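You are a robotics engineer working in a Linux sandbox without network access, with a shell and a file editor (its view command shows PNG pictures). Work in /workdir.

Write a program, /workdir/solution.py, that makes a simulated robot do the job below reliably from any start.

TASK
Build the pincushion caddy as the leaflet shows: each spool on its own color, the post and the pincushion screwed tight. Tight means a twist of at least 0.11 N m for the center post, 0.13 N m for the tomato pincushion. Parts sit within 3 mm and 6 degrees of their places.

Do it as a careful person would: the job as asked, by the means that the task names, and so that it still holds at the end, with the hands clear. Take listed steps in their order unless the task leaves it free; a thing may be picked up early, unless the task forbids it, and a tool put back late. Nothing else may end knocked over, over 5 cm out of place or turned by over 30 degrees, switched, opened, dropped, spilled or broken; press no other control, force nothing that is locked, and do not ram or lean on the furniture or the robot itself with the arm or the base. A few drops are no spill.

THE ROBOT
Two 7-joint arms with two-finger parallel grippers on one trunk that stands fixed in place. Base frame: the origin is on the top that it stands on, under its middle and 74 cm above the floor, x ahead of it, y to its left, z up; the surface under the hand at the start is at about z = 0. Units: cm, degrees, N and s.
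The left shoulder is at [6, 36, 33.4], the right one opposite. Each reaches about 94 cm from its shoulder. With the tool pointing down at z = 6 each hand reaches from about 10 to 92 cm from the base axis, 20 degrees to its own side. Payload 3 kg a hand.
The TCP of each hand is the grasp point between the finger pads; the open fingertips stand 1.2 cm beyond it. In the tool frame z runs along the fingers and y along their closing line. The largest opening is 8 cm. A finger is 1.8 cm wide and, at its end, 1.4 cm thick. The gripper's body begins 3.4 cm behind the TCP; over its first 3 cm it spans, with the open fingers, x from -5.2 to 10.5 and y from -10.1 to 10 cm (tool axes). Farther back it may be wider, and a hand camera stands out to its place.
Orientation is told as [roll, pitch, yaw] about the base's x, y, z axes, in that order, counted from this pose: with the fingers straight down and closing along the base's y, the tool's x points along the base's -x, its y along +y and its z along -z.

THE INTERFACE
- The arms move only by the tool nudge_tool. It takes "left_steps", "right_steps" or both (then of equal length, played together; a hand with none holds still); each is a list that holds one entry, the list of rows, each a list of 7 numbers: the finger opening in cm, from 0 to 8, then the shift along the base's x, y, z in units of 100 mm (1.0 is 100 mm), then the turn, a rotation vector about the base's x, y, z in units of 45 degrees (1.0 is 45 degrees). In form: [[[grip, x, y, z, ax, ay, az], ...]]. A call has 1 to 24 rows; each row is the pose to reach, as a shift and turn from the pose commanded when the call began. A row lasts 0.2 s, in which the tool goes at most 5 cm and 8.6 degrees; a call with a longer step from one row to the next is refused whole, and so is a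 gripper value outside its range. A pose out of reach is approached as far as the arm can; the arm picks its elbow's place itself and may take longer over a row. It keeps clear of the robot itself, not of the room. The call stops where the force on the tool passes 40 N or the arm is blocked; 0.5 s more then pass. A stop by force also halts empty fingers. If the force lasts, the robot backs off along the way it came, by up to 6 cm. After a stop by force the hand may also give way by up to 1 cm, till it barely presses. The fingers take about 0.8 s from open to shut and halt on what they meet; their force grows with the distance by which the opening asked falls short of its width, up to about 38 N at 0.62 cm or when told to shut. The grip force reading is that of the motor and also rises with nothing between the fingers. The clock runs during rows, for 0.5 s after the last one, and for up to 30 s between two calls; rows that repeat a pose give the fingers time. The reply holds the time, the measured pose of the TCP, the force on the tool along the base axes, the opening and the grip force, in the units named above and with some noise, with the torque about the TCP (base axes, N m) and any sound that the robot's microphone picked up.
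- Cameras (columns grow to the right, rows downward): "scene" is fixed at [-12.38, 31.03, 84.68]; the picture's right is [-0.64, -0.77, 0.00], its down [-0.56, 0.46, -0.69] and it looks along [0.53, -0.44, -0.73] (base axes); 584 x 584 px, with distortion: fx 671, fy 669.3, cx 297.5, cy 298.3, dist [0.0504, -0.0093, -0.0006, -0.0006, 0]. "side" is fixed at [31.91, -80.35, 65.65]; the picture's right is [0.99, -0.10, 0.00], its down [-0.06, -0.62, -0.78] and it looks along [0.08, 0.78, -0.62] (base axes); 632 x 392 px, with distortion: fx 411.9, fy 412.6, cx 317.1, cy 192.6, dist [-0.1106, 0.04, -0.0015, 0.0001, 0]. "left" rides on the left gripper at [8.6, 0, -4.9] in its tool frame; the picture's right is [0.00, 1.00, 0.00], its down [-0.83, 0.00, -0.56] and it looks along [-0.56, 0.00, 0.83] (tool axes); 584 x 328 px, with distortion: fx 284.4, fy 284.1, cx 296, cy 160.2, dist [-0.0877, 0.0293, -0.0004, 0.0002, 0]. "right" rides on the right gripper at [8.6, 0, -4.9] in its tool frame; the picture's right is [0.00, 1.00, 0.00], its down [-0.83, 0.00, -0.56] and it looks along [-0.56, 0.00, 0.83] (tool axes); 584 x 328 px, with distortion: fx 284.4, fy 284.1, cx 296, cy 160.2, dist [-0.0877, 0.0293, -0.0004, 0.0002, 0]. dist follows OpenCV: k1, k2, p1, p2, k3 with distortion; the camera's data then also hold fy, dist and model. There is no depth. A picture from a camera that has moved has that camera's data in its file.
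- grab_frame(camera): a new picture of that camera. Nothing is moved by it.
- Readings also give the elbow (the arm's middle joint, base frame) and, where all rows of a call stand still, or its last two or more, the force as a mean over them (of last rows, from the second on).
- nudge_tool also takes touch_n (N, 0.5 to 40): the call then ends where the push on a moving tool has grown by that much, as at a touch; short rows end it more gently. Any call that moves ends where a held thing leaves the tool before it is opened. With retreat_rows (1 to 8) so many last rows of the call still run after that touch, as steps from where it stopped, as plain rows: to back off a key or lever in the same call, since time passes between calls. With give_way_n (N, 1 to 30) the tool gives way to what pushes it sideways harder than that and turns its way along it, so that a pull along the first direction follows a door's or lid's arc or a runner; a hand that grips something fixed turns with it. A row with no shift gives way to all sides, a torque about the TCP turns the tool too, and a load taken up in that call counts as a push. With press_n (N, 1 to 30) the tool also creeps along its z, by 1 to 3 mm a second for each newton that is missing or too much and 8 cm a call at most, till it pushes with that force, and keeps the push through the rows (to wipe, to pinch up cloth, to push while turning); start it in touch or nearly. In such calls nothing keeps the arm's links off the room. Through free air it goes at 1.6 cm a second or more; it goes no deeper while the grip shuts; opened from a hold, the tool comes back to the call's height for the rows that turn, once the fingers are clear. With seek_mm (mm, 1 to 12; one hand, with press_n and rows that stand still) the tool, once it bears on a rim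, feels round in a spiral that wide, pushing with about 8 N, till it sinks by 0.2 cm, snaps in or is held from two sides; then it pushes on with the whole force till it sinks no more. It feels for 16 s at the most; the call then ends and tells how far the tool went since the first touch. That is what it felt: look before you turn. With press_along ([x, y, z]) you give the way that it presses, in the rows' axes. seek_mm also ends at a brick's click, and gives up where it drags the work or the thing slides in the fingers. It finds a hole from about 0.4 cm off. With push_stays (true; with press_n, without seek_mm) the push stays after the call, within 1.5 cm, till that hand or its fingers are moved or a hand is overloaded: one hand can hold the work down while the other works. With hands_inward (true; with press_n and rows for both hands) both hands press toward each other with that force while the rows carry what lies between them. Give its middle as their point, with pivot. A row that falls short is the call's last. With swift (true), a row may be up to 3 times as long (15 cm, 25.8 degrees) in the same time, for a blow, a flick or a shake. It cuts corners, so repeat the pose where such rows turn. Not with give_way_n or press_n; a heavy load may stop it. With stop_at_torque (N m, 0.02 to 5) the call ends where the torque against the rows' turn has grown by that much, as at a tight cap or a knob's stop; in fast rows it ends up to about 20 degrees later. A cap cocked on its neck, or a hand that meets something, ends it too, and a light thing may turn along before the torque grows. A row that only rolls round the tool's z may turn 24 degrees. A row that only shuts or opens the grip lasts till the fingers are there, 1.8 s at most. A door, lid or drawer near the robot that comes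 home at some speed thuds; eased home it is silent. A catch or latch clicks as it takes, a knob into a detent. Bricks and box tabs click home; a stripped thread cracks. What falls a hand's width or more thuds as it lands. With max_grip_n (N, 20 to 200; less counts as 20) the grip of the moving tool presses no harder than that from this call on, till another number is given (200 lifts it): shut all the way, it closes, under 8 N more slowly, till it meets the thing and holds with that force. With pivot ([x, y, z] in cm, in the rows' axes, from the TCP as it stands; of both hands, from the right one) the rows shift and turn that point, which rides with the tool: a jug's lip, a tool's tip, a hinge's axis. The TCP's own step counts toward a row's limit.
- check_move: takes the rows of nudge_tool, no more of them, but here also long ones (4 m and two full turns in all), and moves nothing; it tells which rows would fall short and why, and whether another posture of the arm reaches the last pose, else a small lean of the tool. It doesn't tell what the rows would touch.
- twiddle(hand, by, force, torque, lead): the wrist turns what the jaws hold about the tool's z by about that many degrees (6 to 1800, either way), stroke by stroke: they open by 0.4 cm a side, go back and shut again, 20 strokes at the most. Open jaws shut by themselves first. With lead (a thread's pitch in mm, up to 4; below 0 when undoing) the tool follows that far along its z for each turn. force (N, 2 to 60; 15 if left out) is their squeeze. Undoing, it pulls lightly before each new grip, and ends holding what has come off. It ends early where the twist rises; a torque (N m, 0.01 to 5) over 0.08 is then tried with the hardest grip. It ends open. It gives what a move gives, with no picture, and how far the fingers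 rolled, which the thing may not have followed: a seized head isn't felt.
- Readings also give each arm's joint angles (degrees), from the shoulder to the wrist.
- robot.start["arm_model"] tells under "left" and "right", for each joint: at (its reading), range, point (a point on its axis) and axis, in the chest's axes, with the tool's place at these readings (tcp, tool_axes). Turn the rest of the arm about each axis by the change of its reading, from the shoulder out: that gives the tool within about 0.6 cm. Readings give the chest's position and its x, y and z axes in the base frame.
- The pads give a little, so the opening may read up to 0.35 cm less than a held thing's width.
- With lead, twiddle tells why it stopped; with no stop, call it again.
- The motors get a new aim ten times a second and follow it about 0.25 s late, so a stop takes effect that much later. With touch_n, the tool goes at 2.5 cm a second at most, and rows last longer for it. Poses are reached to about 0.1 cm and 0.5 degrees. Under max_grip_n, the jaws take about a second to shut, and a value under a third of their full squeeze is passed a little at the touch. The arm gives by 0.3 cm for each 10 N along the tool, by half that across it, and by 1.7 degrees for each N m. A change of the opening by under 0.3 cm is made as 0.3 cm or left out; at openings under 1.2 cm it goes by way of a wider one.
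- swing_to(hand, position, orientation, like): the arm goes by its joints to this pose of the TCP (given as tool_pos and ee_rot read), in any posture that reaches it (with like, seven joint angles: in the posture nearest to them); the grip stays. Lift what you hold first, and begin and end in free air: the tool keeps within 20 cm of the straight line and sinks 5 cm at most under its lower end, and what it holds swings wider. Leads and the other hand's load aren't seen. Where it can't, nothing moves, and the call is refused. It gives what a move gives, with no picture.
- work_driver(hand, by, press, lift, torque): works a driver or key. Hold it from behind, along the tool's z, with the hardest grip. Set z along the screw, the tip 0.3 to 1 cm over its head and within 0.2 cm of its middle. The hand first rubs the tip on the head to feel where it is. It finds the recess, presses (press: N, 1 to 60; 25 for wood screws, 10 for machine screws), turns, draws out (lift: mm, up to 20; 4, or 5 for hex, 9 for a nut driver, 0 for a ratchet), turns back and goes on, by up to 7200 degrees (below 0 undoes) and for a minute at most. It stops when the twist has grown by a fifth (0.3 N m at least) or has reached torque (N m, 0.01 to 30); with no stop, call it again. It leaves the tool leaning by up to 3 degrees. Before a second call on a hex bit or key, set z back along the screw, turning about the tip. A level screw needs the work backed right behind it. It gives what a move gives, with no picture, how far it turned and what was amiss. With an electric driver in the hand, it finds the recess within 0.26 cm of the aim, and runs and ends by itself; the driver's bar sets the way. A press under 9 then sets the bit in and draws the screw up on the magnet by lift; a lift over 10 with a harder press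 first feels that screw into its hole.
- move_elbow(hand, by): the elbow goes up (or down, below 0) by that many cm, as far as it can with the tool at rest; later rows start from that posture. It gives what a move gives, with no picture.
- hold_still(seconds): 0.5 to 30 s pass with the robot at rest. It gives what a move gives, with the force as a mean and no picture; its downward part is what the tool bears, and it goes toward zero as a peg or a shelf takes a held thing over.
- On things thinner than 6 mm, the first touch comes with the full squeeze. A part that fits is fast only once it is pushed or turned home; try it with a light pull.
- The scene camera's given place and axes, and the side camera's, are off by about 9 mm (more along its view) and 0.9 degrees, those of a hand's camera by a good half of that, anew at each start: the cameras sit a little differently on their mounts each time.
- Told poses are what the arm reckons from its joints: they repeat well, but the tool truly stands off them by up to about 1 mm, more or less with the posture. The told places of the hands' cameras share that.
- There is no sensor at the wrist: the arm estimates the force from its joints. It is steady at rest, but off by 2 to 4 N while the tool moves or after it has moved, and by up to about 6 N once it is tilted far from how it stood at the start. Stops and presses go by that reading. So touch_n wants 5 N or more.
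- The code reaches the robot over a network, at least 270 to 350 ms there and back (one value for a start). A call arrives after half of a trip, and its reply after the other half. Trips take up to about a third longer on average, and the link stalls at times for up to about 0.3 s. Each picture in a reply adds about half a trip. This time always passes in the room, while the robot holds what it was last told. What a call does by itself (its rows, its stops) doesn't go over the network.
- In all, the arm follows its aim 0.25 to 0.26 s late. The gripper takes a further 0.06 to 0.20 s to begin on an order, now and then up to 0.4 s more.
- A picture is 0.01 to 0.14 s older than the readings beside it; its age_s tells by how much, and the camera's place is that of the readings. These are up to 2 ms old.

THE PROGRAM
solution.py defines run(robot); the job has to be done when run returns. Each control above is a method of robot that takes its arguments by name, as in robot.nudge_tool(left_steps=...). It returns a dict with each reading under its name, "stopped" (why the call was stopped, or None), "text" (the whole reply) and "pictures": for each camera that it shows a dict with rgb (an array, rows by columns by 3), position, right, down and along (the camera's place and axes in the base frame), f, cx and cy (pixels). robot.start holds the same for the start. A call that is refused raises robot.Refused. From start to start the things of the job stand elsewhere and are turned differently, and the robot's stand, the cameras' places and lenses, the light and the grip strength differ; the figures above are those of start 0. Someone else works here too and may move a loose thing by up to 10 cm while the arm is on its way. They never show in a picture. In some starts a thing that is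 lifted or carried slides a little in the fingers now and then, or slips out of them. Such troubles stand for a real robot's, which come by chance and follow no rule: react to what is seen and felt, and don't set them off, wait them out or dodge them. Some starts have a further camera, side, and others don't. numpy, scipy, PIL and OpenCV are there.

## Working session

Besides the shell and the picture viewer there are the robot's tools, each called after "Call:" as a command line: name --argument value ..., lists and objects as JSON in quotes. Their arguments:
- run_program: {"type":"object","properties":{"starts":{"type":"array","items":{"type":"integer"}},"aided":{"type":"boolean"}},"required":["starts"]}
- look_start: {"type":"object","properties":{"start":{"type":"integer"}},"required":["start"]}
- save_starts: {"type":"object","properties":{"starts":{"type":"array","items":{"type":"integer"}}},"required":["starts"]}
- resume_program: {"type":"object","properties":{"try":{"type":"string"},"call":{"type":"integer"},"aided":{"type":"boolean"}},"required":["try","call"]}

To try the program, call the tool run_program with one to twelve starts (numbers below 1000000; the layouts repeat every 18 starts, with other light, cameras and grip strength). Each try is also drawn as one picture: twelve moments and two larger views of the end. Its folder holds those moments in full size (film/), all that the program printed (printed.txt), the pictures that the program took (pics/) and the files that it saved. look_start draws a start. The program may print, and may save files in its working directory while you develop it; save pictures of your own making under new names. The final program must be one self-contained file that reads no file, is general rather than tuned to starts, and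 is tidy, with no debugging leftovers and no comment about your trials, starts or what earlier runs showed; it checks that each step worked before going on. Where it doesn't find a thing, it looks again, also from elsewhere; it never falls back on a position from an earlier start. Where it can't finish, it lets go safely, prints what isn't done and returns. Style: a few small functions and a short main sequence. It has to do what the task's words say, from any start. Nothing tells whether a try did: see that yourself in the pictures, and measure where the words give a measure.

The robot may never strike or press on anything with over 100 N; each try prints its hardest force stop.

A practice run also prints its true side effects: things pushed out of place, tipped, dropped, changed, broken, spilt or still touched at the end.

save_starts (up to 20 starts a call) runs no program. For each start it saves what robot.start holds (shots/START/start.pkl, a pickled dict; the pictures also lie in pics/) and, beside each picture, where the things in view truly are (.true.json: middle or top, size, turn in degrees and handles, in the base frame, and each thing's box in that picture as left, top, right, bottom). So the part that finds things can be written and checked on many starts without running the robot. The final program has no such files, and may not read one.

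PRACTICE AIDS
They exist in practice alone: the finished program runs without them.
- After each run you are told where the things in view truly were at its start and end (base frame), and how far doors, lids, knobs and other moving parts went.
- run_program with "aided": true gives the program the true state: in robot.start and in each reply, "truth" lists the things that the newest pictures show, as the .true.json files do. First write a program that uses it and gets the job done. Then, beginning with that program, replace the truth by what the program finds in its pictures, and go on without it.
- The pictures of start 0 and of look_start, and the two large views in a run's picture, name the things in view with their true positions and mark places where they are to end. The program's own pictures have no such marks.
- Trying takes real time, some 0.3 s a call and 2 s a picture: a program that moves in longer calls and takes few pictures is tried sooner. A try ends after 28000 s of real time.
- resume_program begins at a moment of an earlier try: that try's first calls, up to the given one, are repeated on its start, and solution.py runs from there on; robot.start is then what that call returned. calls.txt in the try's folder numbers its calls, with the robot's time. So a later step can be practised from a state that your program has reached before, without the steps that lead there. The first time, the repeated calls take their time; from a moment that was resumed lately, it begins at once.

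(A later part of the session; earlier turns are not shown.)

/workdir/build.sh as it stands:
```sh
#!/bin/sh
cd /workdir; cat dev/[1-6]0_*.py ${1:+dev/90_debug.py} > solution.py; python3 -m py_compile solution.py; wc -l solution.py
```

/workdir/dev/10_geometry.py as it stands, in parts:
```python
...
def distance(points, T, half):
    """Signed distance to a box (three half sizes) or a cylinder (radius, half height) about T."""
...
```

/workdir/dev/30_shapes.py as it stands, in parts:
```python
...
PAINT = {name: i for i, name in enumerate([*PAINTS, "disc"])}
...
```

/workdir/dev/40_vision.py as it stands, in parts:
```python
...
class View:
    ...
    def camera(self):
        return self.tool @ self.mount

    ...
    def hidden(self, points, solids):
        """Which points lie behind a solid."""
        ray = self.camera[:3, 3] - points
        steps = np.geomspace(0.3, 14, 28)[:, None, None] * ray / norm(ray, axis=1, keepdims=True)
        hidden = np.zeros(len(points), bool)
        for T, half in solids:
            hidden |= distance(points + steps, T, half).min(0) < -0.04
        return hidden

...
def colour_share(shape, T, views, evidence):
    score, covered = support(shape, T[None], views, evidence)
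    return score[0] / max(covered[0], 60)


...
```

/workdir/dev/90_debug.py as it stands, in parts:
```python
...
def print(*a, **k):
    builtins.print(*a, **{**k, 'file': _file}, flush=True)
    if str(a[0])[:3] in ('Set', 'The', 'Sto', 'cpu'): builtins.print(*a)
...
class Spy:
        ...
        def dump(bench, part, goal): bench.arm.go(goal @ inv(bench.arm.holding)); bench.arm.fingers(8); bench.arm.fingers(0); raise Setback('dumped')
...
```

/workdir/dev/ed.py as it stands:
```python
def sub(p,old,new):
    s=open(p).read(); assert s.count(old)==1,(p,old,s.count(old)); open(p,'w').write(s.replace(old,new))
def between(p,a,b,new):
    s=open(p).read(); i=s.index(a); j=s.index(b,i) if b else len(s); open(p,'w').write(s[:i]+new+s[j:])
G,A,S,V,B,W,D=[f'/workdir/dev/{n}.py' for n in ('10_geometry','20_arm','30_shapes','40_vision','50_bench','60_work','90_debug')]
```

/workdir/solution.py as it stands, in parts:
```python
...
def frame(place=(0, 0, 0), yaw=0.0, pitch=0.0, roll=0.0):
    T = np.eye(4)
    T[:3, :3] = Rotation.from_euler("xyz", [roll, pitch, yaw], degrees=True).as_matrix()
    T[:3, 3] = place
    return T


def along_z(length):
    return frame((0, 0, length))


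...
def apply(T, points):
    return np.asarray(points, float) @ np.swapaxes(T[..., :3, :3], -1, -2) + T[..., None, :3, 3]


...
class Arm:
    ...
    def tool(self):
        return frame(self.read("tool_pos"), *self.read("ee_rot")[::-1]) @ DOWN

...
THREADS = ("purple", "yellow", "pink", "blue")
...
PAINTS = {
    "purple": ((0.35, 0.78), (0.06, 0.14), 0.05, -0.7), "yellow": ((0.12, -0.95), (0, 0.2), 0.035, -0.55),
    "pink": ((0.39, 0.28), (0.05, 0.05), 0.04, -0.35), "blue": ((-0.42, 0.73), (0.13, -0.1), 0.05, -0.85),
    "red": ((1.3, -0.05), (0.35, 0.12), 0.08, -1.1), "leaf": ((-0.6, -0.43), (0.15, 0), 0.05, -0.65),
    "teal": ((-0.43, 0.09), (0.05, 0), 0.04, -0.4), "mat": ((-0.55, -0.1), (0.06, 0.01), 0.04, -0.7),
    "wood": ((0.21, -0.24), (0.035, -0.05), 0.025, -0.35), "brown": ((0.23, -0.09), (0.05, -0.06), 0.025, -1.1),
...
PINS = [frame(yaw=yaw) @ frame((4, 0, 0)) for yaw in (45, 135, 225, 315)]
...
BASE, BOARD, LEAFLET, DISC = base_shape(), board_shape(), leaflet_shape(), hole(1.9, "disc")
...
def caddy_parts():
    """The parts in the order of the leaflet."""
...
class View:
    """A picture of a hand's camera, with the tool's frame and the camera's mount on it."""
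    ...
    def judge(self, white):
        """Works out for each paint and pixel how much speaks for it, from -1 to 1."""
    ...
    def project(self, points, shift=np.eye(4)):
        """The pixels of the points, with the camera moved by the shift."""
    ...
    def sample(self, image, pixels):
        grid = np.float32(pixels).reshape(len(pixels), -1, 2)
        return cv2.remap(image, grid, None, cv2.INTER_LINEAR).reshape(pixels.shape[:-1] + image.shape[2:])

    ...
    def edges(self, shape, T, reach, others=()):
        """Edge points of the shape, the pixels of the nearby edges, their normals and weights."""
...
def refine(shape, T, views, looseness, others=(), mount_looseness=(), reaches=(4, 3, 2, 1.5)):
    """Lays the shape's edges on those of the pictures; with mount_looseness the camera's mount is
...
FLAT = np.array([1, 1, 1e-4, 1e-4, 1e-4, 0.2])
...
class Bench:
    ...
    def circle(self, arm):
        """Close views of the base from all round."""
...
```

View /workdir/view/a.png

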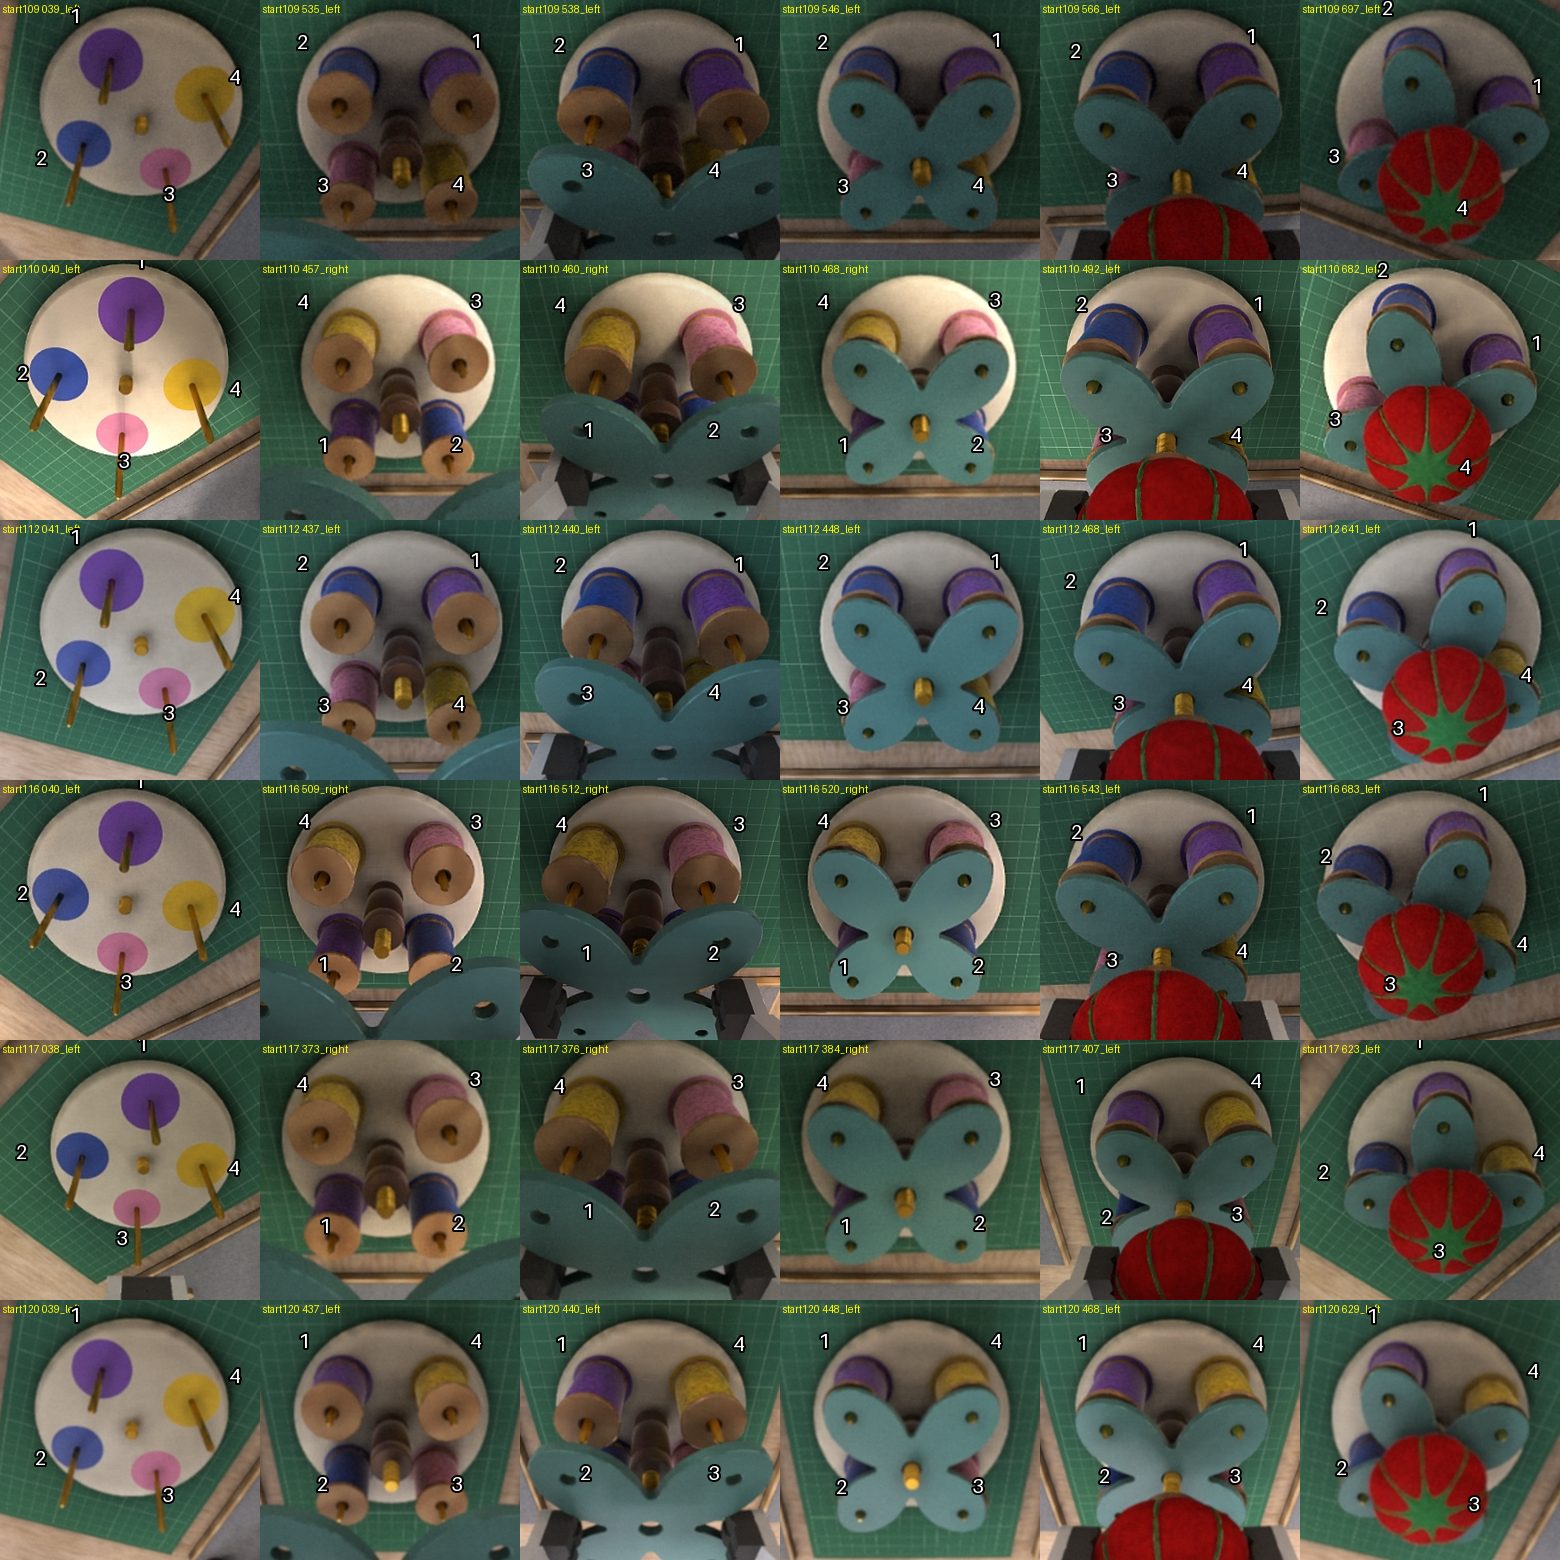

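```bash
cd /workdir && cat > dev/seq.py <<'E'
"""montage of a try's own pictures: run, first call, last call"""
import sys, glob, numpy as np
from PIL import Image, ImageDraw
r,a,b=sys.argv[1],int(sys.argv[2]),int(sys.argv[3]); W=int(sys.argv[4]) if len(sys.argv)>4 else 292
fs=sorted(glob.glob(f'/workdir/runs/{r}/pics/*.png'),key=lambda f:int(f.split('/')[-1].split('_')[0]))
fs=[f for f in fs if a<=int(f.split('/')[-1].split('_')[0])<=b]
n=1760//W; H=W*328//584
m=Image.new('RGB',(W*min(n,len(fs)),H*((len(fs)+n-1)//n)))
for i,f in enumerate(fs):
    im=Image.open(f).convert('RGB').resize((W,H),Image.LANCZOS); ImageDraw.Draw(im).text((3,3),f.split('/')[-1][:-4],fill=(255,255,0),stroke_width=1,stroke_fill=(0,0,0))
    m.paste(im,((i%n)*W,(i//n)*H))
m.save('/workdir/view/a.png'); print(len(fs))
E
python3 dev/seq.py 035_start109 300 600 220
```

```text
54
```

View /workdir/view/a.png

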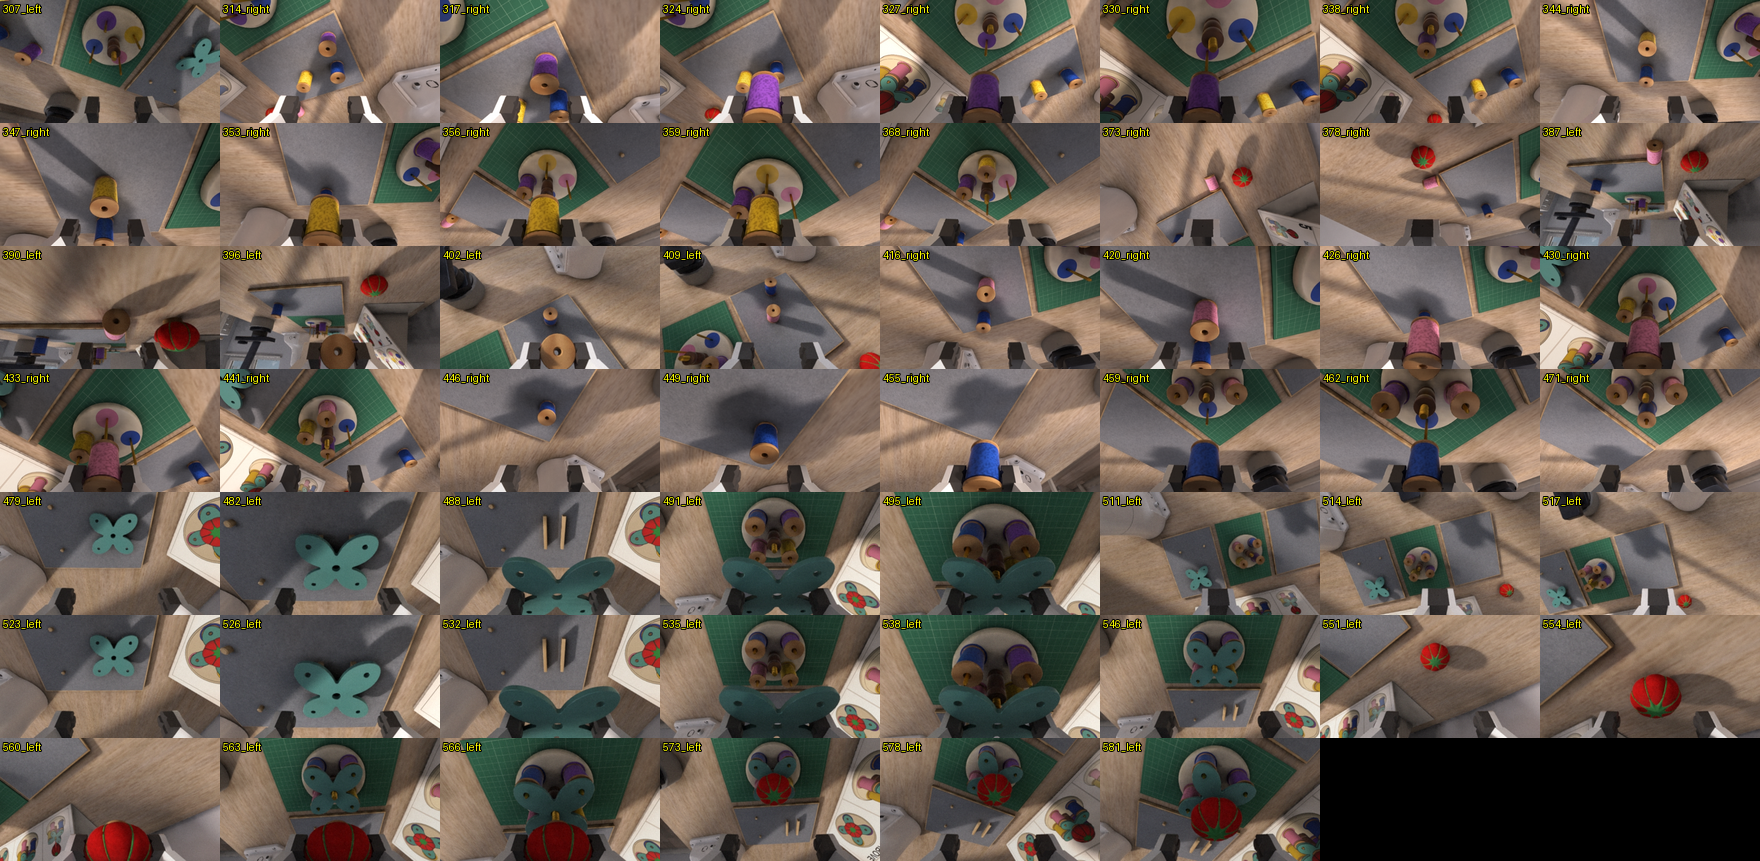

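```bash
cd /workdir && cat > dev/replay.py <<'E'
import sys, glob, json, numpy as np
sys.path.insert(0,'/workdir')
from PIL import Image
import importlib, solution as S
from solution import *
np.set_printoptions(suppress=True, precision=2, linewidth=190)
def load(run):
    fs=sorted(glob.glob(f'/workdir/runs/{run}/pics/*.png'),key=lambda f:int(f.split('/')[-1].split('_')[0]))
    out=[]
    for f in fs:
        n,cam=f.split('/')[-1][:-4].split('_')[:2]
        if cam in('left','right') and int(n): out.append((int(n),cam,f))
    return out
NOM=np.eye(4); NOM[:3,:3]=np.transpose([[0,1,0],[-0.83,0,-0.56],[-0.56,0,0.83]]); NOM[:3,:3]=Rotation.from_matrix(NOM[:3,:3]).as_matrix(); NOM[:3,3]=(8.6,0,-4.9)
def view(f,opening=0,mount=NOM,white=None):
    c=json.load(open(f[:-4]+'.json')); c['rgb']=np.array(Image.open(f).convert('RGB'))
    cam=frame(c['position']); cam[:3,:3]=Rotation.from_matrix(np.transpose([c['right'],c['down'],c['along']])).as_matrix()
    v=View(c,cam@inv(NOM),mount,opening)
    v.judge(np.median(v.colours,(0,1))-(*PAINTS['table'][0],-0.2) if white is None else white); return v
def calibrate(pics,side,xy):
    p=[f for n,c,f in pics if c==side][:9]
    vs=[view(f) for f in p]; far,near=vs[:5],vs[5:]
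    base=frame((*xy,1.7))
    for views,reaches in((far,(12,8,4)),(far+near,(16,12,8,5,3,2,1.5))):
        for v in views: v.mount=far[0].mount
        base,fit=refine(BASE,base,views,FLAT,(),(0.1,)*3+(0.003,)*3,reaches)
    cream=apply(base,[frame((0,0,0),yaw)[:3,0]*r for yaw in(0,90,180,270) for r in(2,3,4,5)])
    white=np.median(np.vstack([v.sample(v.colours,v.project(cream)) for v in near]),0)
    return base,far[0].mount,white,fit
def seated(base):
    parts=caddy_parts()
    for p in parts:
        if p.paint in THREADS: p.seat=PINS[dict(purple=0,blue=1,pink=2,yellow=3)[p.paint]]@along_z(p.seat[2,3])
        p.T=base@p.seat
    return parts
E
cat > dev/t_r1.py <<'E'
from replay import *
pics=load('035_start109'); base,mount,white,fit=calibrate(pics,'left',(27,-4)); print(base[:3,3],fit,white)
parts=seated(base)
ims=[]
for n in (491,495,535,538):
    v=view([f for k,c,f in pics if k==n][0],6,mount,white)
    plate=parts[5]; T=v.tool@inv(plate.grips[1][1]); 
    best=max((refine(plate.shape,v.tool@inv(g[1]),[v],np.r_[.5,.5,.5,.1,.1,.1],reaches=(8,6,4,2,1.5)) for g in plate.grips),key=lambda r:r[1]); plate.T=best[0]
    others=[(p.T@at,h) for p in parts[:6] for at,h in p.shape.solids]
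    T,fit=refine(BASE,base,[v],FLAT+(0,0,.05,0,0,0),others,reaches=(6,3,2,1.5)); print(n,T[:3,3],round(fit,2),round(best[1],2))
    pts,px,nm,w=v.edges(BASE,T,1.5,others); q=v.project(apply(T,pts))
    im=cv2.resize(v.rgb,None,fx=3,fy=3,interpolation=cv2.INTER_CUBIC)
    for a,b,ww in zip(q,px,w):
        ok=ww*(norm(a-b)<0.8); cv2.circle(im,tuple(int(t*3+1) for t in a),2,(int(255*(1-ok)),int(255*ok),0),-1)
    ims.append(im[:800,450:1330])
Image.fromarray(np.vstack([np.hstack(ims[:2]),np.hstack(ims[2:])])).save('/workdir/view/a.png')
E
cd dev && OMP_NUM_THREADS=1 python3 t_r1.py
```

```text
[27.06 -4.11  1.7 ] 0.9461595308672273 [ 0.09 -0.11  4.79]
491 [27.06 -4.12  1.73] 0.81 0.49
495 [27.04 -4.1   1.71] 0.61 0.5
535 [27.05 -4.13  1.71] 0.79 0.39
538 [27.03 -4.06  1.71] 0.62 0.52
```

View /workdir/view/a.png

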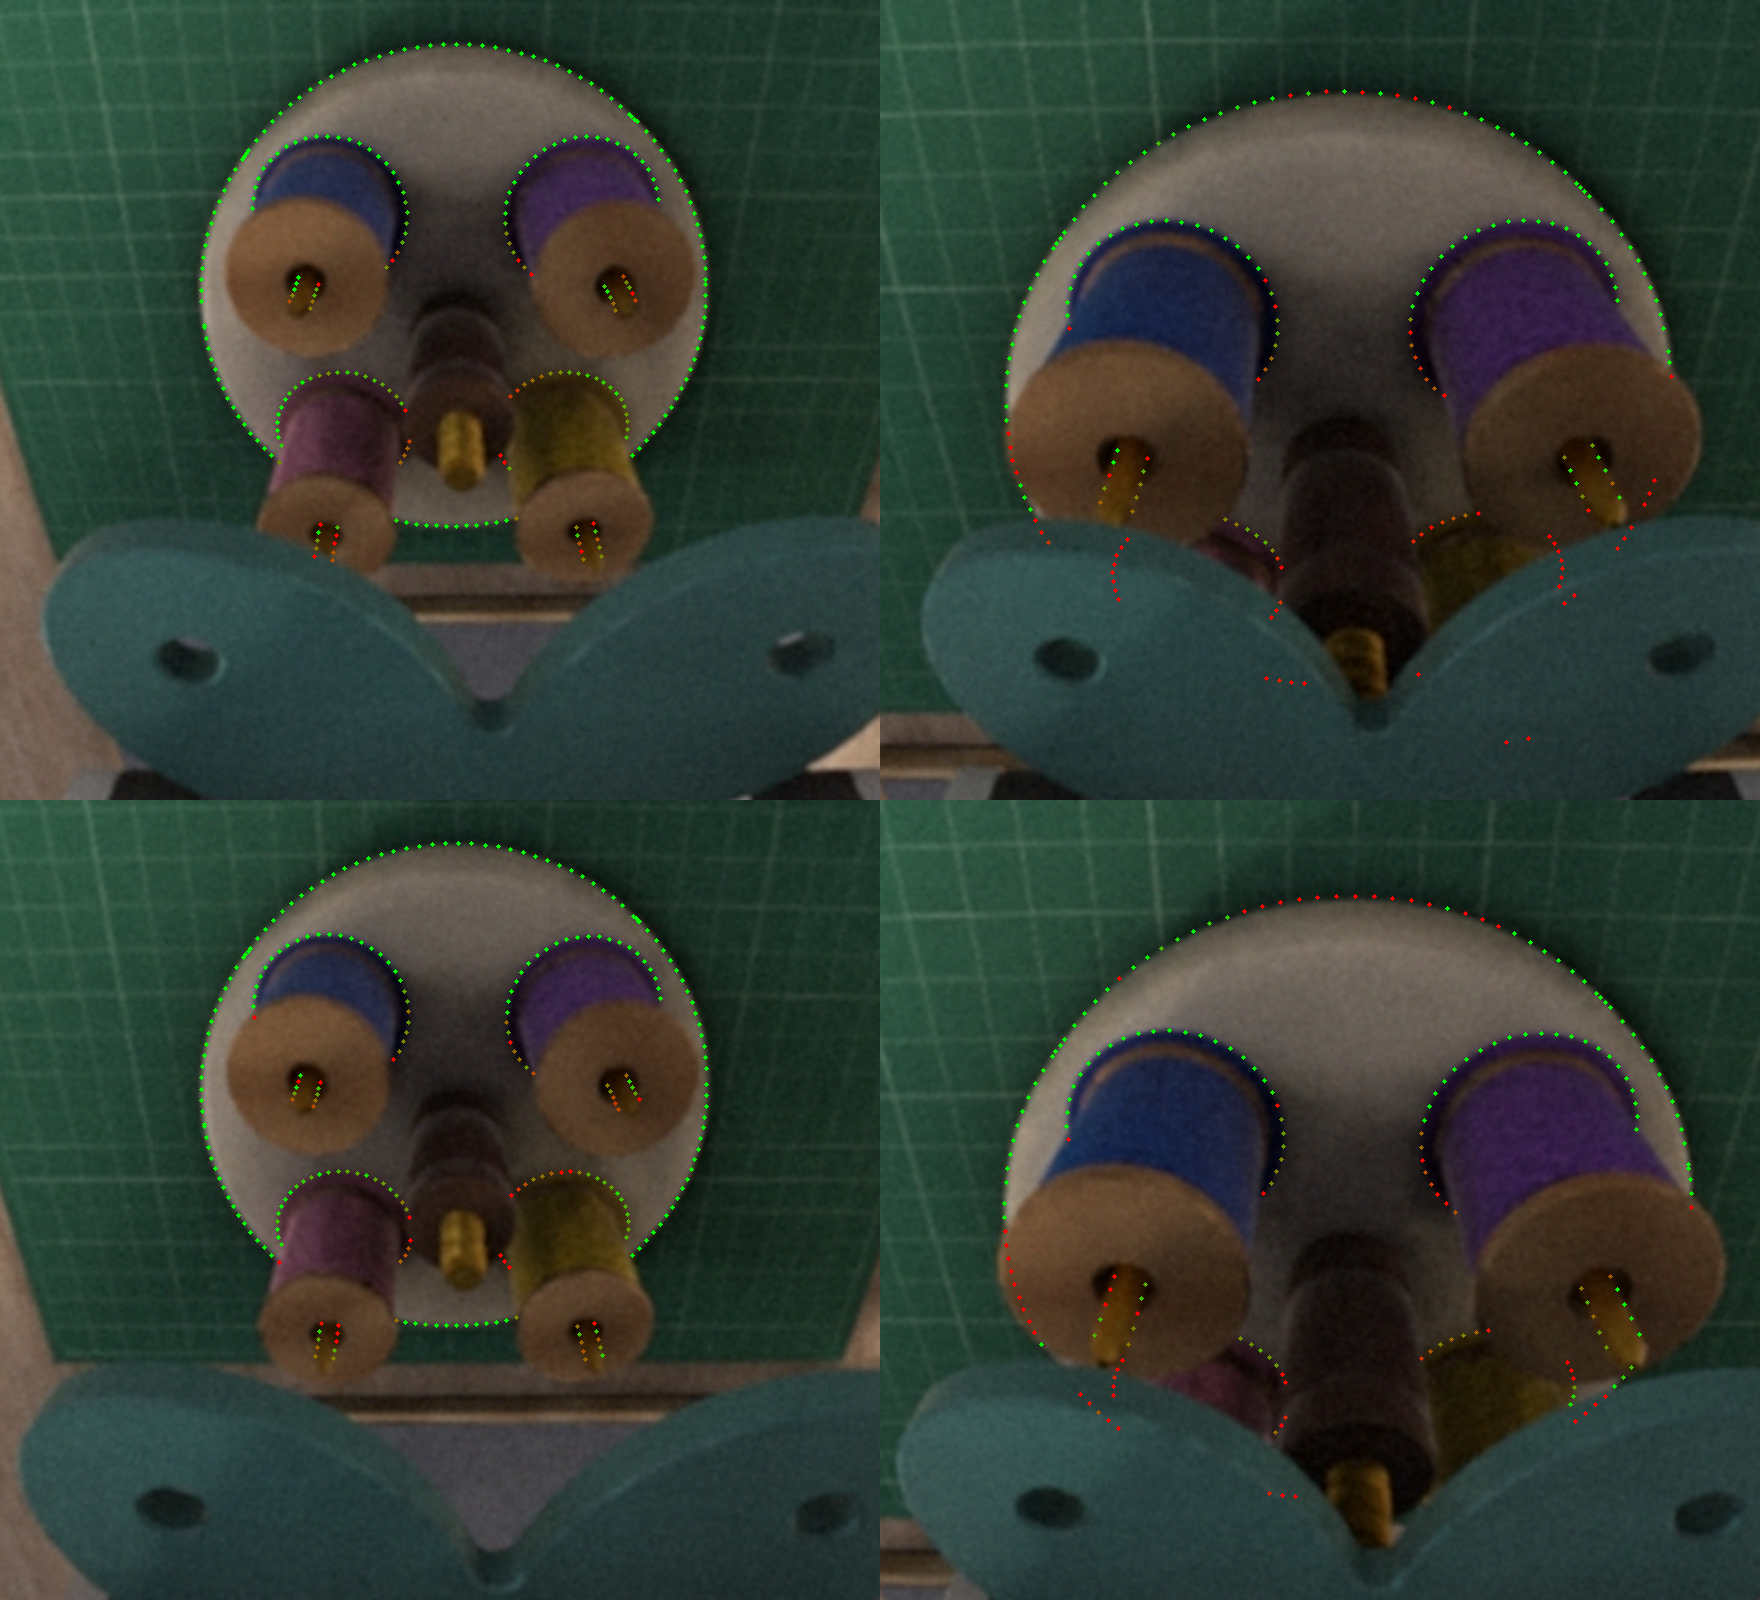

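```bash
cd /workdir && grep -h "base \[.*yaw" runs/02[6-9]_*/debug.txt runs/03[0-4]_*/debug.txt | awk '{print $NF}' | sort -n | uniq -c | head -30 | tr '\n' ' '; echo; grep -c "base isn't" runs/0[23]*/debug.txt | grep -v ":0"; ls runs/0[23]*/log.pkl | tr '\n' ' '; cat dev/t_ev.py | head -60
```

```text
      1 0.61       1 0.62       1 0.66       3 0.68       6 0.69       1 0.70       2 0.71       3 0.72       5 0.73       1 0.74       3 0.75       2 0.76       4 0.77       5 0.78       2 0.79       1 0.80       1 0.87       1 0.88       2 0.90       1 0.91       1 0.95       1 0.97       2 0.98       3 0.99 
runs/021_start3/log.pkl runs/022_start3/log.pkl runs/022_start9/log.pkl runs/023_start9/log.pkl runs/024_start1/log.pkl runs/024_start10/log.pkl runs/024_start11/log.pkl runs/024_start6/log.pkl runs/025_start9/log.pkl runs/026_start46/log.pkl runs/026_start47/log.pkl runs/026_start50/log.pkl runs/026_start51/log.pkl runs/032_start9/log.pkl runs/033_start36/log.pkl runs/033_start39/log.pkl runs/033_start41/log.pkl runs/033_start43/log.pkl runs/034_start60/log.pkl runs/034_start64/log.pkl runs/034_start65/log.pkl runs/034_start69/log.pkl exec(open('/workdir/dev/t_lib.py').read())
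cal=pickle.load(open('/workdir/dev/cal.pkl','rb')); ims=[]
pal=dict(purple=(200,0,130),yellow=(0,255,255),pink=(200,130,255),blue=(255,60,0),red=(0,0,255),leaf=(0,255,0),teal=(160,170,0),mat=(0,110,0),wood=(0,140,255),brown=(30,60,130),brass=(0,160,160),dark=(0,70,200),cream=(170,220,240),paper=(255,255,255),felt=(140,140,140),table=(120,90,60))
for a in sys.argv[1:]:
    s,side,k=a.split(','); s=int(s); side=dict(l='left',r='right')[side]
    d=load(s); B,m=cal[s,side]; v=mk(d,side,['first','survey'],m)[int(k)]
    cr=apply(B,[(r*np.cos(a),r*np.sin(a),0) for a in np.arange(4)*np.pi/2 for r in (2,3,4,5)])
    v.judge(np.median(np.vstack([x.sample(x.colours,x.project(cr)) for x in mk(d,side,['cal'],m)]),0))
    e=v.evidence[:len(PAINTS)]; im=np.uint8([pal[k] for k in PAINTS])[e.argmax(0)]; im[e.max(0)<=0]=0
    ims+=[cv2.resize(x,None,fx=1.5,fy=1.5,interpolation=cv2.INTER_NEAREST) for x in (v.rgb[:,:,::-1],im)]
grid(ims,2)
```

```bash
cd /workdir && cat > dev/t_r2.py <<'E'
from replay import *
import pickle, time
rng=np.random.default_rng(1)
def hidden_fine(self, points, solids):
    ray = self.camera[:3, 3] - points
    steps = np.arange(0.3, 15, 0.3)[:, None, None] * ray / norm(ray, axis=1, keepdims=True)
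    hidden = np.zeros(len(points), bool)
    for T, half in solids:
        hidden |= distance(points + steps, T, half).min(0) < -0.04
    return hidden
old=View.hidden
parts=caddy_parts(); res=[]
for f in sorted(glob.glob('/workdir/runs/02[6]*/log.pkl')+glob.glob('/workdir/runs/03[34]*/log.pkl')):
    for e in pickle.load(open(f,'rb')):
        if e['T'] is None or norm((e['T']-e['base'])[:2,3])>5 or 'pic' not in e: continue
        v=View(e['pic'],e['tool'],e['mount'],e['opening'])
        placed=[(p.shape, e['T'] if p.name==e['part'] else e['base']@seat if done else T) for p,(T,done,seat) in zip(parts,e['parts']) if T is not None or p.name==e['part']]
        others=[(T@at,h) for s,T in placed for at,h in s.solids]
        row=[]
        for h in (old,hidden_fine):
            View.hidden=h; t=time.process_time()
            T,fit=refine(BASE,e['base'],[v],FLAT+(0,0,.05,0,0,0),others,reaches=(6,3,2,1.5)); row+=[fit,time.process_time()-t]
        for sh,yaw in ((1.2,0),(0,rng.uniform(8,25))):
            a=rng.uniform(0,7); W=e['base']@frame((sh*np.cos(a),sh*np.sin(a),0),yaw*rng.choice([-1,1]))
            oth=[(W@inv(e['base'])@T_,h) if done else (T_,h) for (T_,h),done in zip(others,[True]*len(others))]
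            T2,fit2=refine(BASE,W,[v],FLAT+(0,0,.05,0,0,0),oth,reaches=(6,3,2,1.5))
            err=norm(apply(T2,[(4,0,0),(-4,0,0)])-apply(T,[(4,0,0),(-4,0,0)]),axis=1).max(); row+=[fit2 if err>0.2 else np.nan]
        res.append((e['part'].split()[-1],e['held'],*row))
pickle.dump(res,open('/tmp/r2.pkl','wb'))
for k in sorted({r[:2] for r in res}):
    a=np.array([r[2:] for r in res if r[:2]==k])
    print(k,len(a),'old',np.percentile(a[:,0],[0,10,50]),'new',np.percentile(a[:,2],[0,10,50]),'t',a[:,[1,3]].mean(0),'shifted',np.nanpercentile(a[:,4],[50,90,100]),'turned',np.nanpercentile(a[:,5],[50,90,100]))
E
cd dev && OMP_NUM_THREADS=1 OPENBLAS_NUM_THREADS=1 timeout 570 python3 t_r2.py
```

```text
('pincushion', False) 48 old [0.84 0.84 0.88] new [0.87 0.89 0.92] t [0.23 0.36] shifted [0.12 0.22 0.27] turned [0.52 0.63 0.65]
('pincushion', True) 24 old [0.68 0.69 0.76] new [0.81 0.83 0.89] t [0.23 0.36] shifted [0.11 0.16 0.21] turned [0.52 0.59 0.62]
('plate', False) 12 old [0.74 0.77 0.81] new [0.86 0.87 0.89] t [0.23 0.39] shifted [0.1  0.19 0.2 ] turned [0.53 0.6  0.64]
('plate', True) 24 old [0.62 0.68 0.78] new [0.76 0.79 0.88] t [0.23 0.37] shifted [0.1  0.13 0.14] turned [0.45 0.49 0.59]
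('post', False) 48 old [0.93 0.94 0.98] new [0.94 0.95 0.98] t [0.25 0.37] shifted [0.12 0.16 0.23] turned [0.37 0.47 0.48]
('post', True) 24 old [0.87 0.89 0.95] new [0.88 0.9  0.96] t [0.25 0.39] shifted [0.1  0.15 0.23] turned [0.38 0.4  0.5 ]
('spool', False) 48 old [0.84 0.89 0.93] new [0.85 0.9  0.93] t [0.24 0.38] shifted [0.11 0.15 0.23] turned [0.37 0.47 0.57]
('spool', True) 96 old [0.83 0.86 0.92] new [0.85 0.88 0.93] t [0.24 0.37] shifted [0.12 0.18 0.23] turned [0.32 0.42 0.57]
```

```bash
cd /workdir && python3 - <<'E'
import sys; sys.path.insert(0,'dev')
from ed import *
sub(V,'''        steps = np.geomspace(0.3, 14, 28)[:, None, None] * ray / norm(ray, axis=1, keepdims=True)
''','''        lengths = np.r_[np.geomspace(0.3, 3, 15), np.arange(3.4, 14, 0.4)]
        steps = lengths[:, None, None] * ray / norm(ray, axis=1, keepdims=True)
''')
E
./build.sh; (cd dev; OMP_NUM_THREADS=1 python3 t_r1.py); python3 dev/seq.py 035_start116 215 420 250
```

```text
1333 solution.py
[27.06 -4.11  1.7 ] 0.9466014998181359 [ 0.09 -0.11  4.79]
491 [27.06 -4.12  1.73] 0.81 0.49
495 [27.04 -4.1   1.71] 0.68 0.52
535 [27.05 -4.13  1.71] 0.8 0.38
538 [27.03 -4.06  1.71] 0.64 0.51
36
```

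View /workdir/view/a.png

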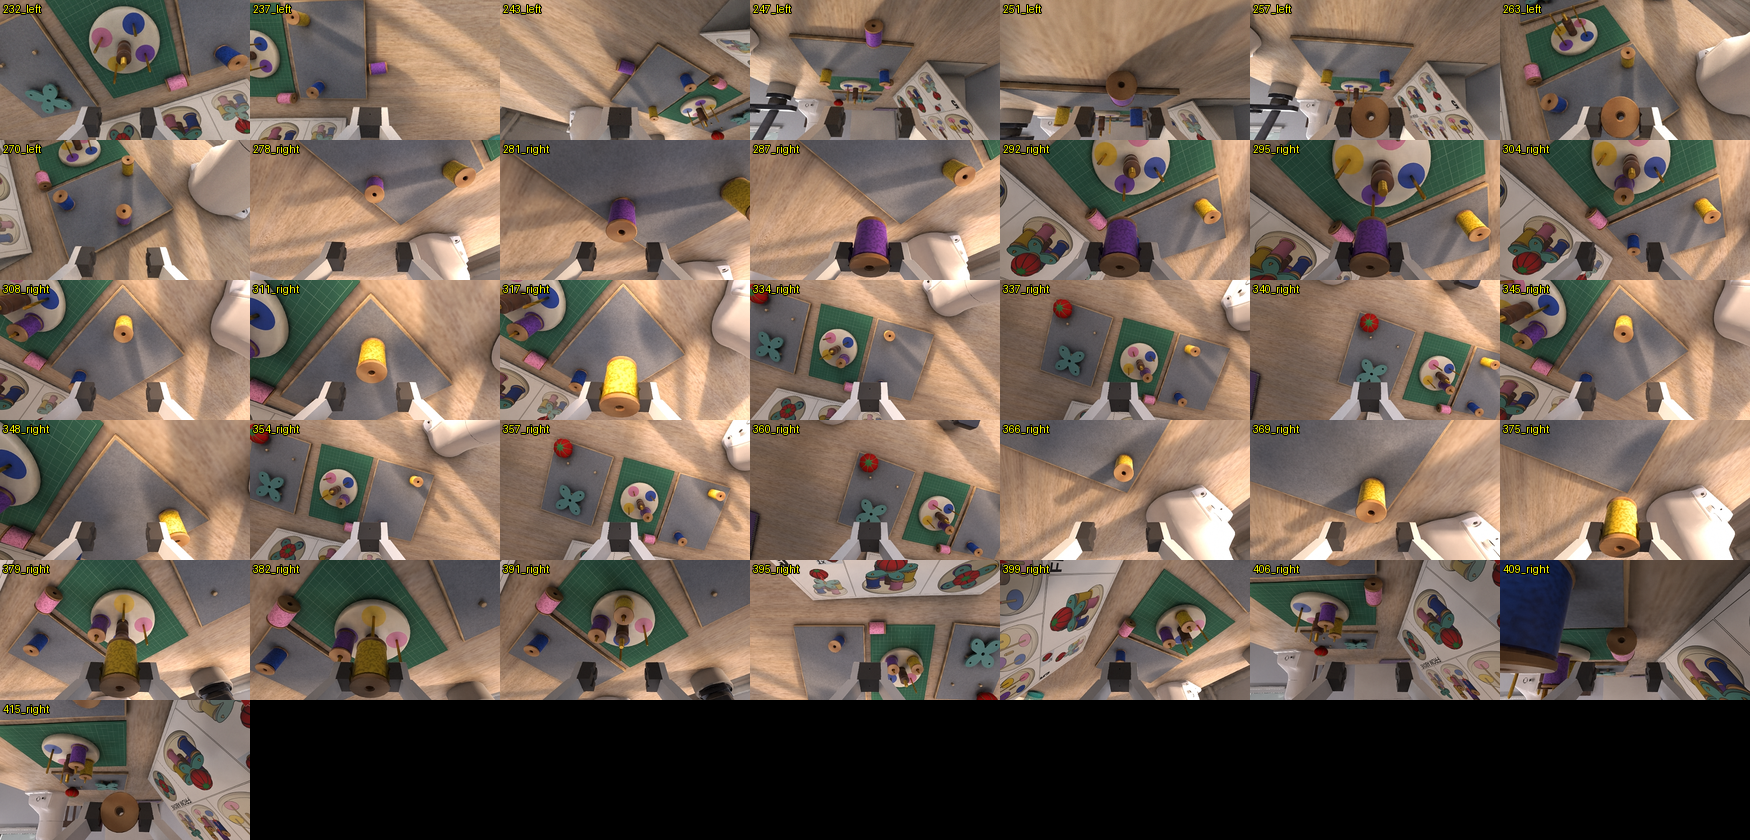

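```bash
cd /workdir && cat > dev/t_r3.py <<'E'
from replay import *
pics=load('035_start116'); base,mount,white,fit=calibrate(pics,'right',(32,6)); print(base[:3,3],fit,white)
parts=seated(base); p=parts[2]
ims=[]
for n in (308,311,317,369,375):
    v=view([f for k,c,f in pics if k==n][0],2.96 if n in(317,375) else 4.3,mount,white)
    e=v.evidence[PAINT['yellow']]
    if n in(317,375):
        v.usable=v.inside; T,fit=refine(p.shape,v.tool@inv(p.grips[0][1]),[v],np.r_[.5,.5,.5,.1,.1,.001])
        print(n,fit,colour_share(p.shape,T,[v],[v.evidence]),v.rgb[200:260:15,280:310:10].reshape(-1,3).tolist(), (v.colours[200:260,280:310]-white).mean((0,1)))
    ims.append(np.vstack([v.rgb[:,150:450],np.uint8(np.repeat((e[:,150:450,None]+1)*127,3,2)),np.uint8(np.repeat((v.evidence[PAINT['wood']][:,150:450,None]+1)*127,3,2))]))
Image.fromarray(np.hstack(ims)).save('/workdir/view/a.png')
E
cd dev && OMP_NUM_THREADS=1 python3 t_r3.py
```

```text
[31.95  6.09  1.7 ] 0.9918120088194955 [ 0.12 -0.12  5.07]
317 0.820298483932903 -0.08907542479614607 [[255, 255, 123], [254, 253, 113], [255, 254, 104], [255, 255, 148], [255, 255, 129], [255, 255, 117], [255, 255, 115], [255, 255, 126], [254, 253, 137], [246, 232, 68], [255, 255, 147], [255, 254, 103]] [-0.11 -0.64  0.26]
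375 0.8375797512923788 0.3812048231095618 [[255, 213, 64], [255, 230, 90], [255, 249, 125], [255, 217, 70], [253, 210, 65], [245, 228, 102], [255, 223, 79], [255, 236, 99], [255, 255, 138], [245, 183, 32], [255, 223, 83], [254, 244, 117]] [-0.03 -0.71  0.18]
```

View /workdir/view/a.png

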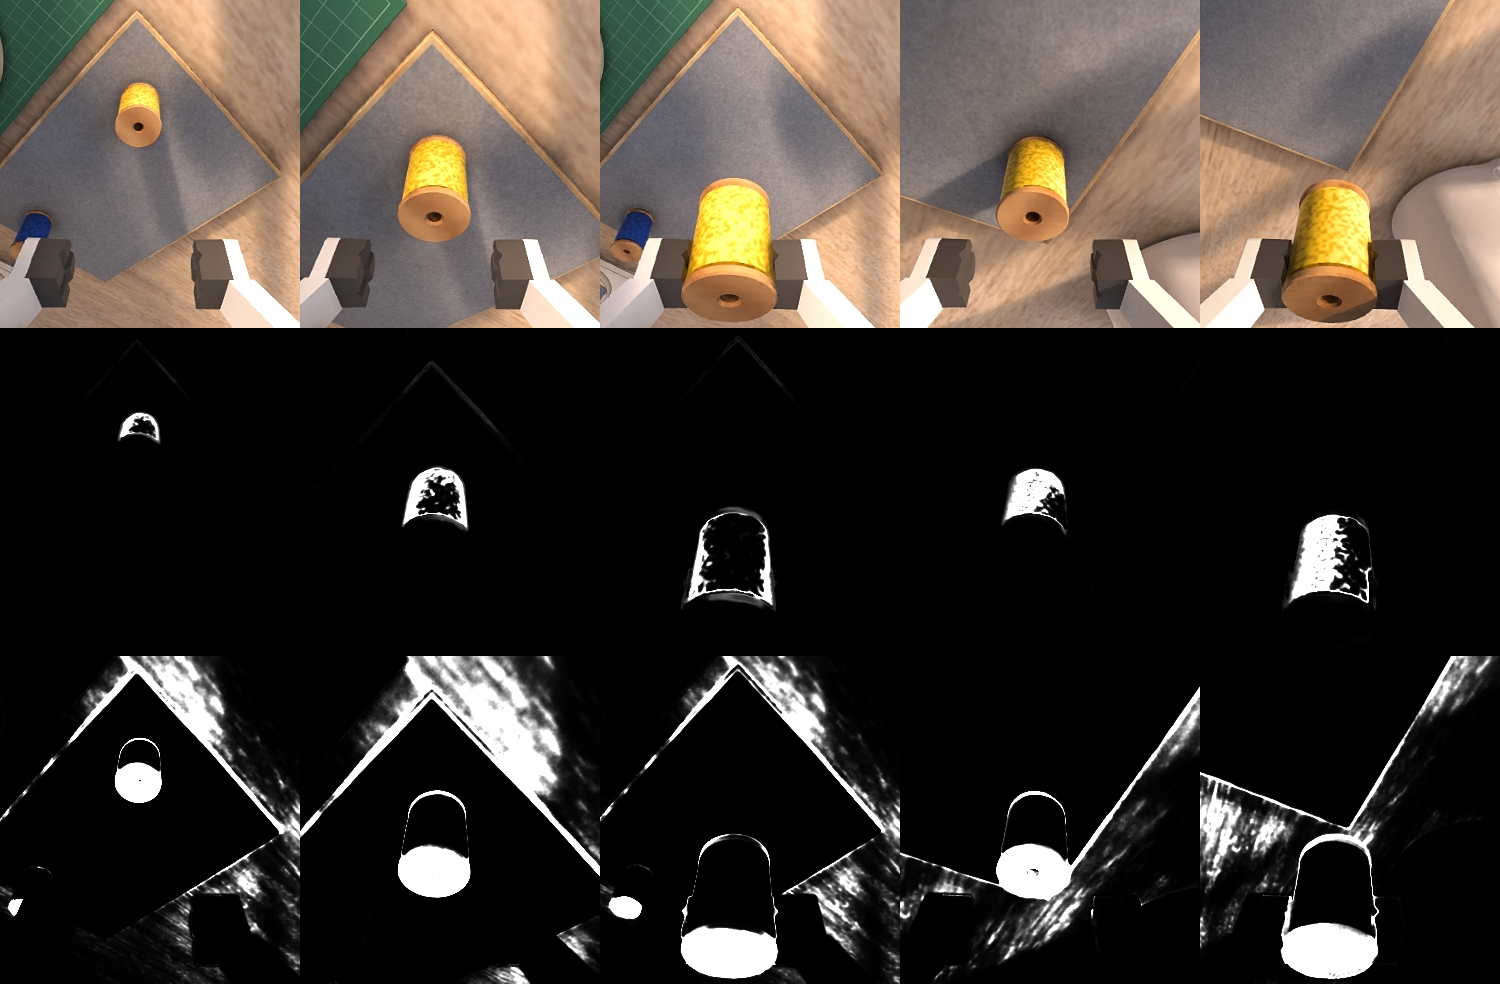

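```bash
cd /workdir && cat > dev/t_r4.py <<'E'
from replay import *
import os
XY={k:json.load(open(f'/workdir/shots/{k}/pics/000_scene.true.json')) for k in range(18)}
def xy(k):
    for f in glob.glob(f'/workdir/shots/{k}/pics/*.true.json'):
        d=json.load(open(f)); d=d if isinstance(d,list) else d['things']
        for t in d:
            if t['name'] in('caddy base','caddy cutting mat'): return t['centre'][:2]
seen=set()
for d in sorted(glob.glob('/workdir/runs/0[23]*_start*'))[::-1]:
    r=os.path.basename(d); s=int(r.split('start')[1])
    if s in seen: continue
    pics=load(r)
    if len(pics)<30: continue
    seen.add(s); out=r
    c=xy(s%18)
    if c is None: print(r,'no xy'); continue
    for side in('left','right'):
        p=[f for n,cc,f in pics if cc==side][5:9]
        px=[]
        for f in p:
            j=json.load(open(f[:-4]+'.json')); im=np.array(Image.open(f).convert('RGB'))
            for yaw in(0,90,180,270):
                for rr in(2,3,4,5):
                    q=np.array([*c,1.7])+frame((0,0,0),yaw)[:3,0]*rr-j['position']; z=q@j['along']
                    u,v=int(j['cx']+j['f']*(q@j['right'])/z),int(j['cy']+j['f']*(q@j['down'])/z)
                    if 0<=u<584 and 0<=v<328: px.append(im[v,u])
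        px=np.array(px); out+=f" | {side} {np.median(px,0)} clipped {(px.max(1)>250).mean():.2f}"
    cl=[(np.array(Image.open(f).convert('RGB')).max(2)>250).mean() for n,cc,f in pics[::3]]
    print(out,' pictures: mean %.3f max %.3f'%(np.mean(cl),np.max(cl)))
E
cd dev && OMP_NUM_THREADS=1 python3 t_r4.py
```

```text
035_start120 | left [162.5 148.5 133. ] clipped 0.00 | right [171.5 153.5 138.5] clipped 0.00  pictures: mean 0.004 max 0.027
035_start117 | left [152. 140. 118.] clipped 0.00 | right [161.  142.5 116.5] clipped 0.00  pictures: mean 0.002 max 0.015
035_start116 | left [153. 140. 125.] clipped 0.00 | right [167.5 149.5 131.5] clipped 0.00  pictures: mean 0.020 max 0.120
035_start112 | left [161. 155. 149.] clipped 0.00 | right [177.  162.  146.5] clipped 0.00  pictures: mean 0.003 max 0.032
035_start110 | left [234.5 206.5 172.5] clipped 0.42 | right [183. 165. 139.] clipped 0.02  pictures: mean 0.019 max 0.092
035_start109 no xy
034_start69 | left [180.5 168.  152. ] clipped 0.00 | right [201.  187.5 172.5] clipped 0.00  pictures: mean 0.012 max 0.099
034_start65 no xy
034_start64 | left [158.5 145.  123.5] clipped 0.00 | right [166.5 143.  114.5] clipped 0.00  pictures: mean 0.004 max 0.076
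034_start60 | left [162.5 161.  150. ] clipped 0.00 | right [177.  170.  156.5] clipped 0.00  pictures: mean 0.000 max 0.007
033_start43 | left [167.5 156.  143. ] clipped 0.00 | right [176.  156.  138.5] clipped 0.00  pictures: mean 0.001 max 0.016
033_start41 | left [222. 196. 161.] clipped 0.11 | right [188.5 169.  143. ] clipped 0.00  pictures: mean 0.015 max 0.087
033_start39 | left [141. 128. 113.] clipped 0.00 | right [142.5 129.  110. ] clipped 0.00  pictures: mean 0.001 max 0.021
033_start36 no xy
026_start51 | left [138. 131. 119.] clipped 0.00 | right [166. 152. 130.] clipped 0.00  pictures: mean 0.002 max 0.035
026_start50 | left [163.  146.5 127. ] clipped 0.00 | right [197.  173.5 146.5] clipped 0.00  pictures: mean 0.002 max 0.034
026_start47 no xy
026_start46 | left [186.  172.5 153. ] clipped 0.00 | right [198.5 176.5 137. ] clipped 0.03  pictures: mean 0.008 max 0.134
024_start6 | left [198.5 183.5 156.5] clipped 0.00 | right [211.  193.  163.5] clipped 0.00  pictures: mean 0.003 max 0.029
024_start11 no xy
024_start10 | left [143.5 143.  136. ] clipped 0.00 | right [163.5 163.  154.5] clipped 0.00  pictures: mean 0.000 max 0.008
024_start1 no xy
022_start9 | left [125. 110.  95.] clipped 0.00 | right [156.  140.5 118.5] clipped 0.00  pictures: mean 0.000 max 0.002
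022_start3 | left [168.  157.5 149. ] clipped 0.00 | right [181.5 167.  148. ] clipped 0.00  pictures: mean 0.000 max 0.006
```

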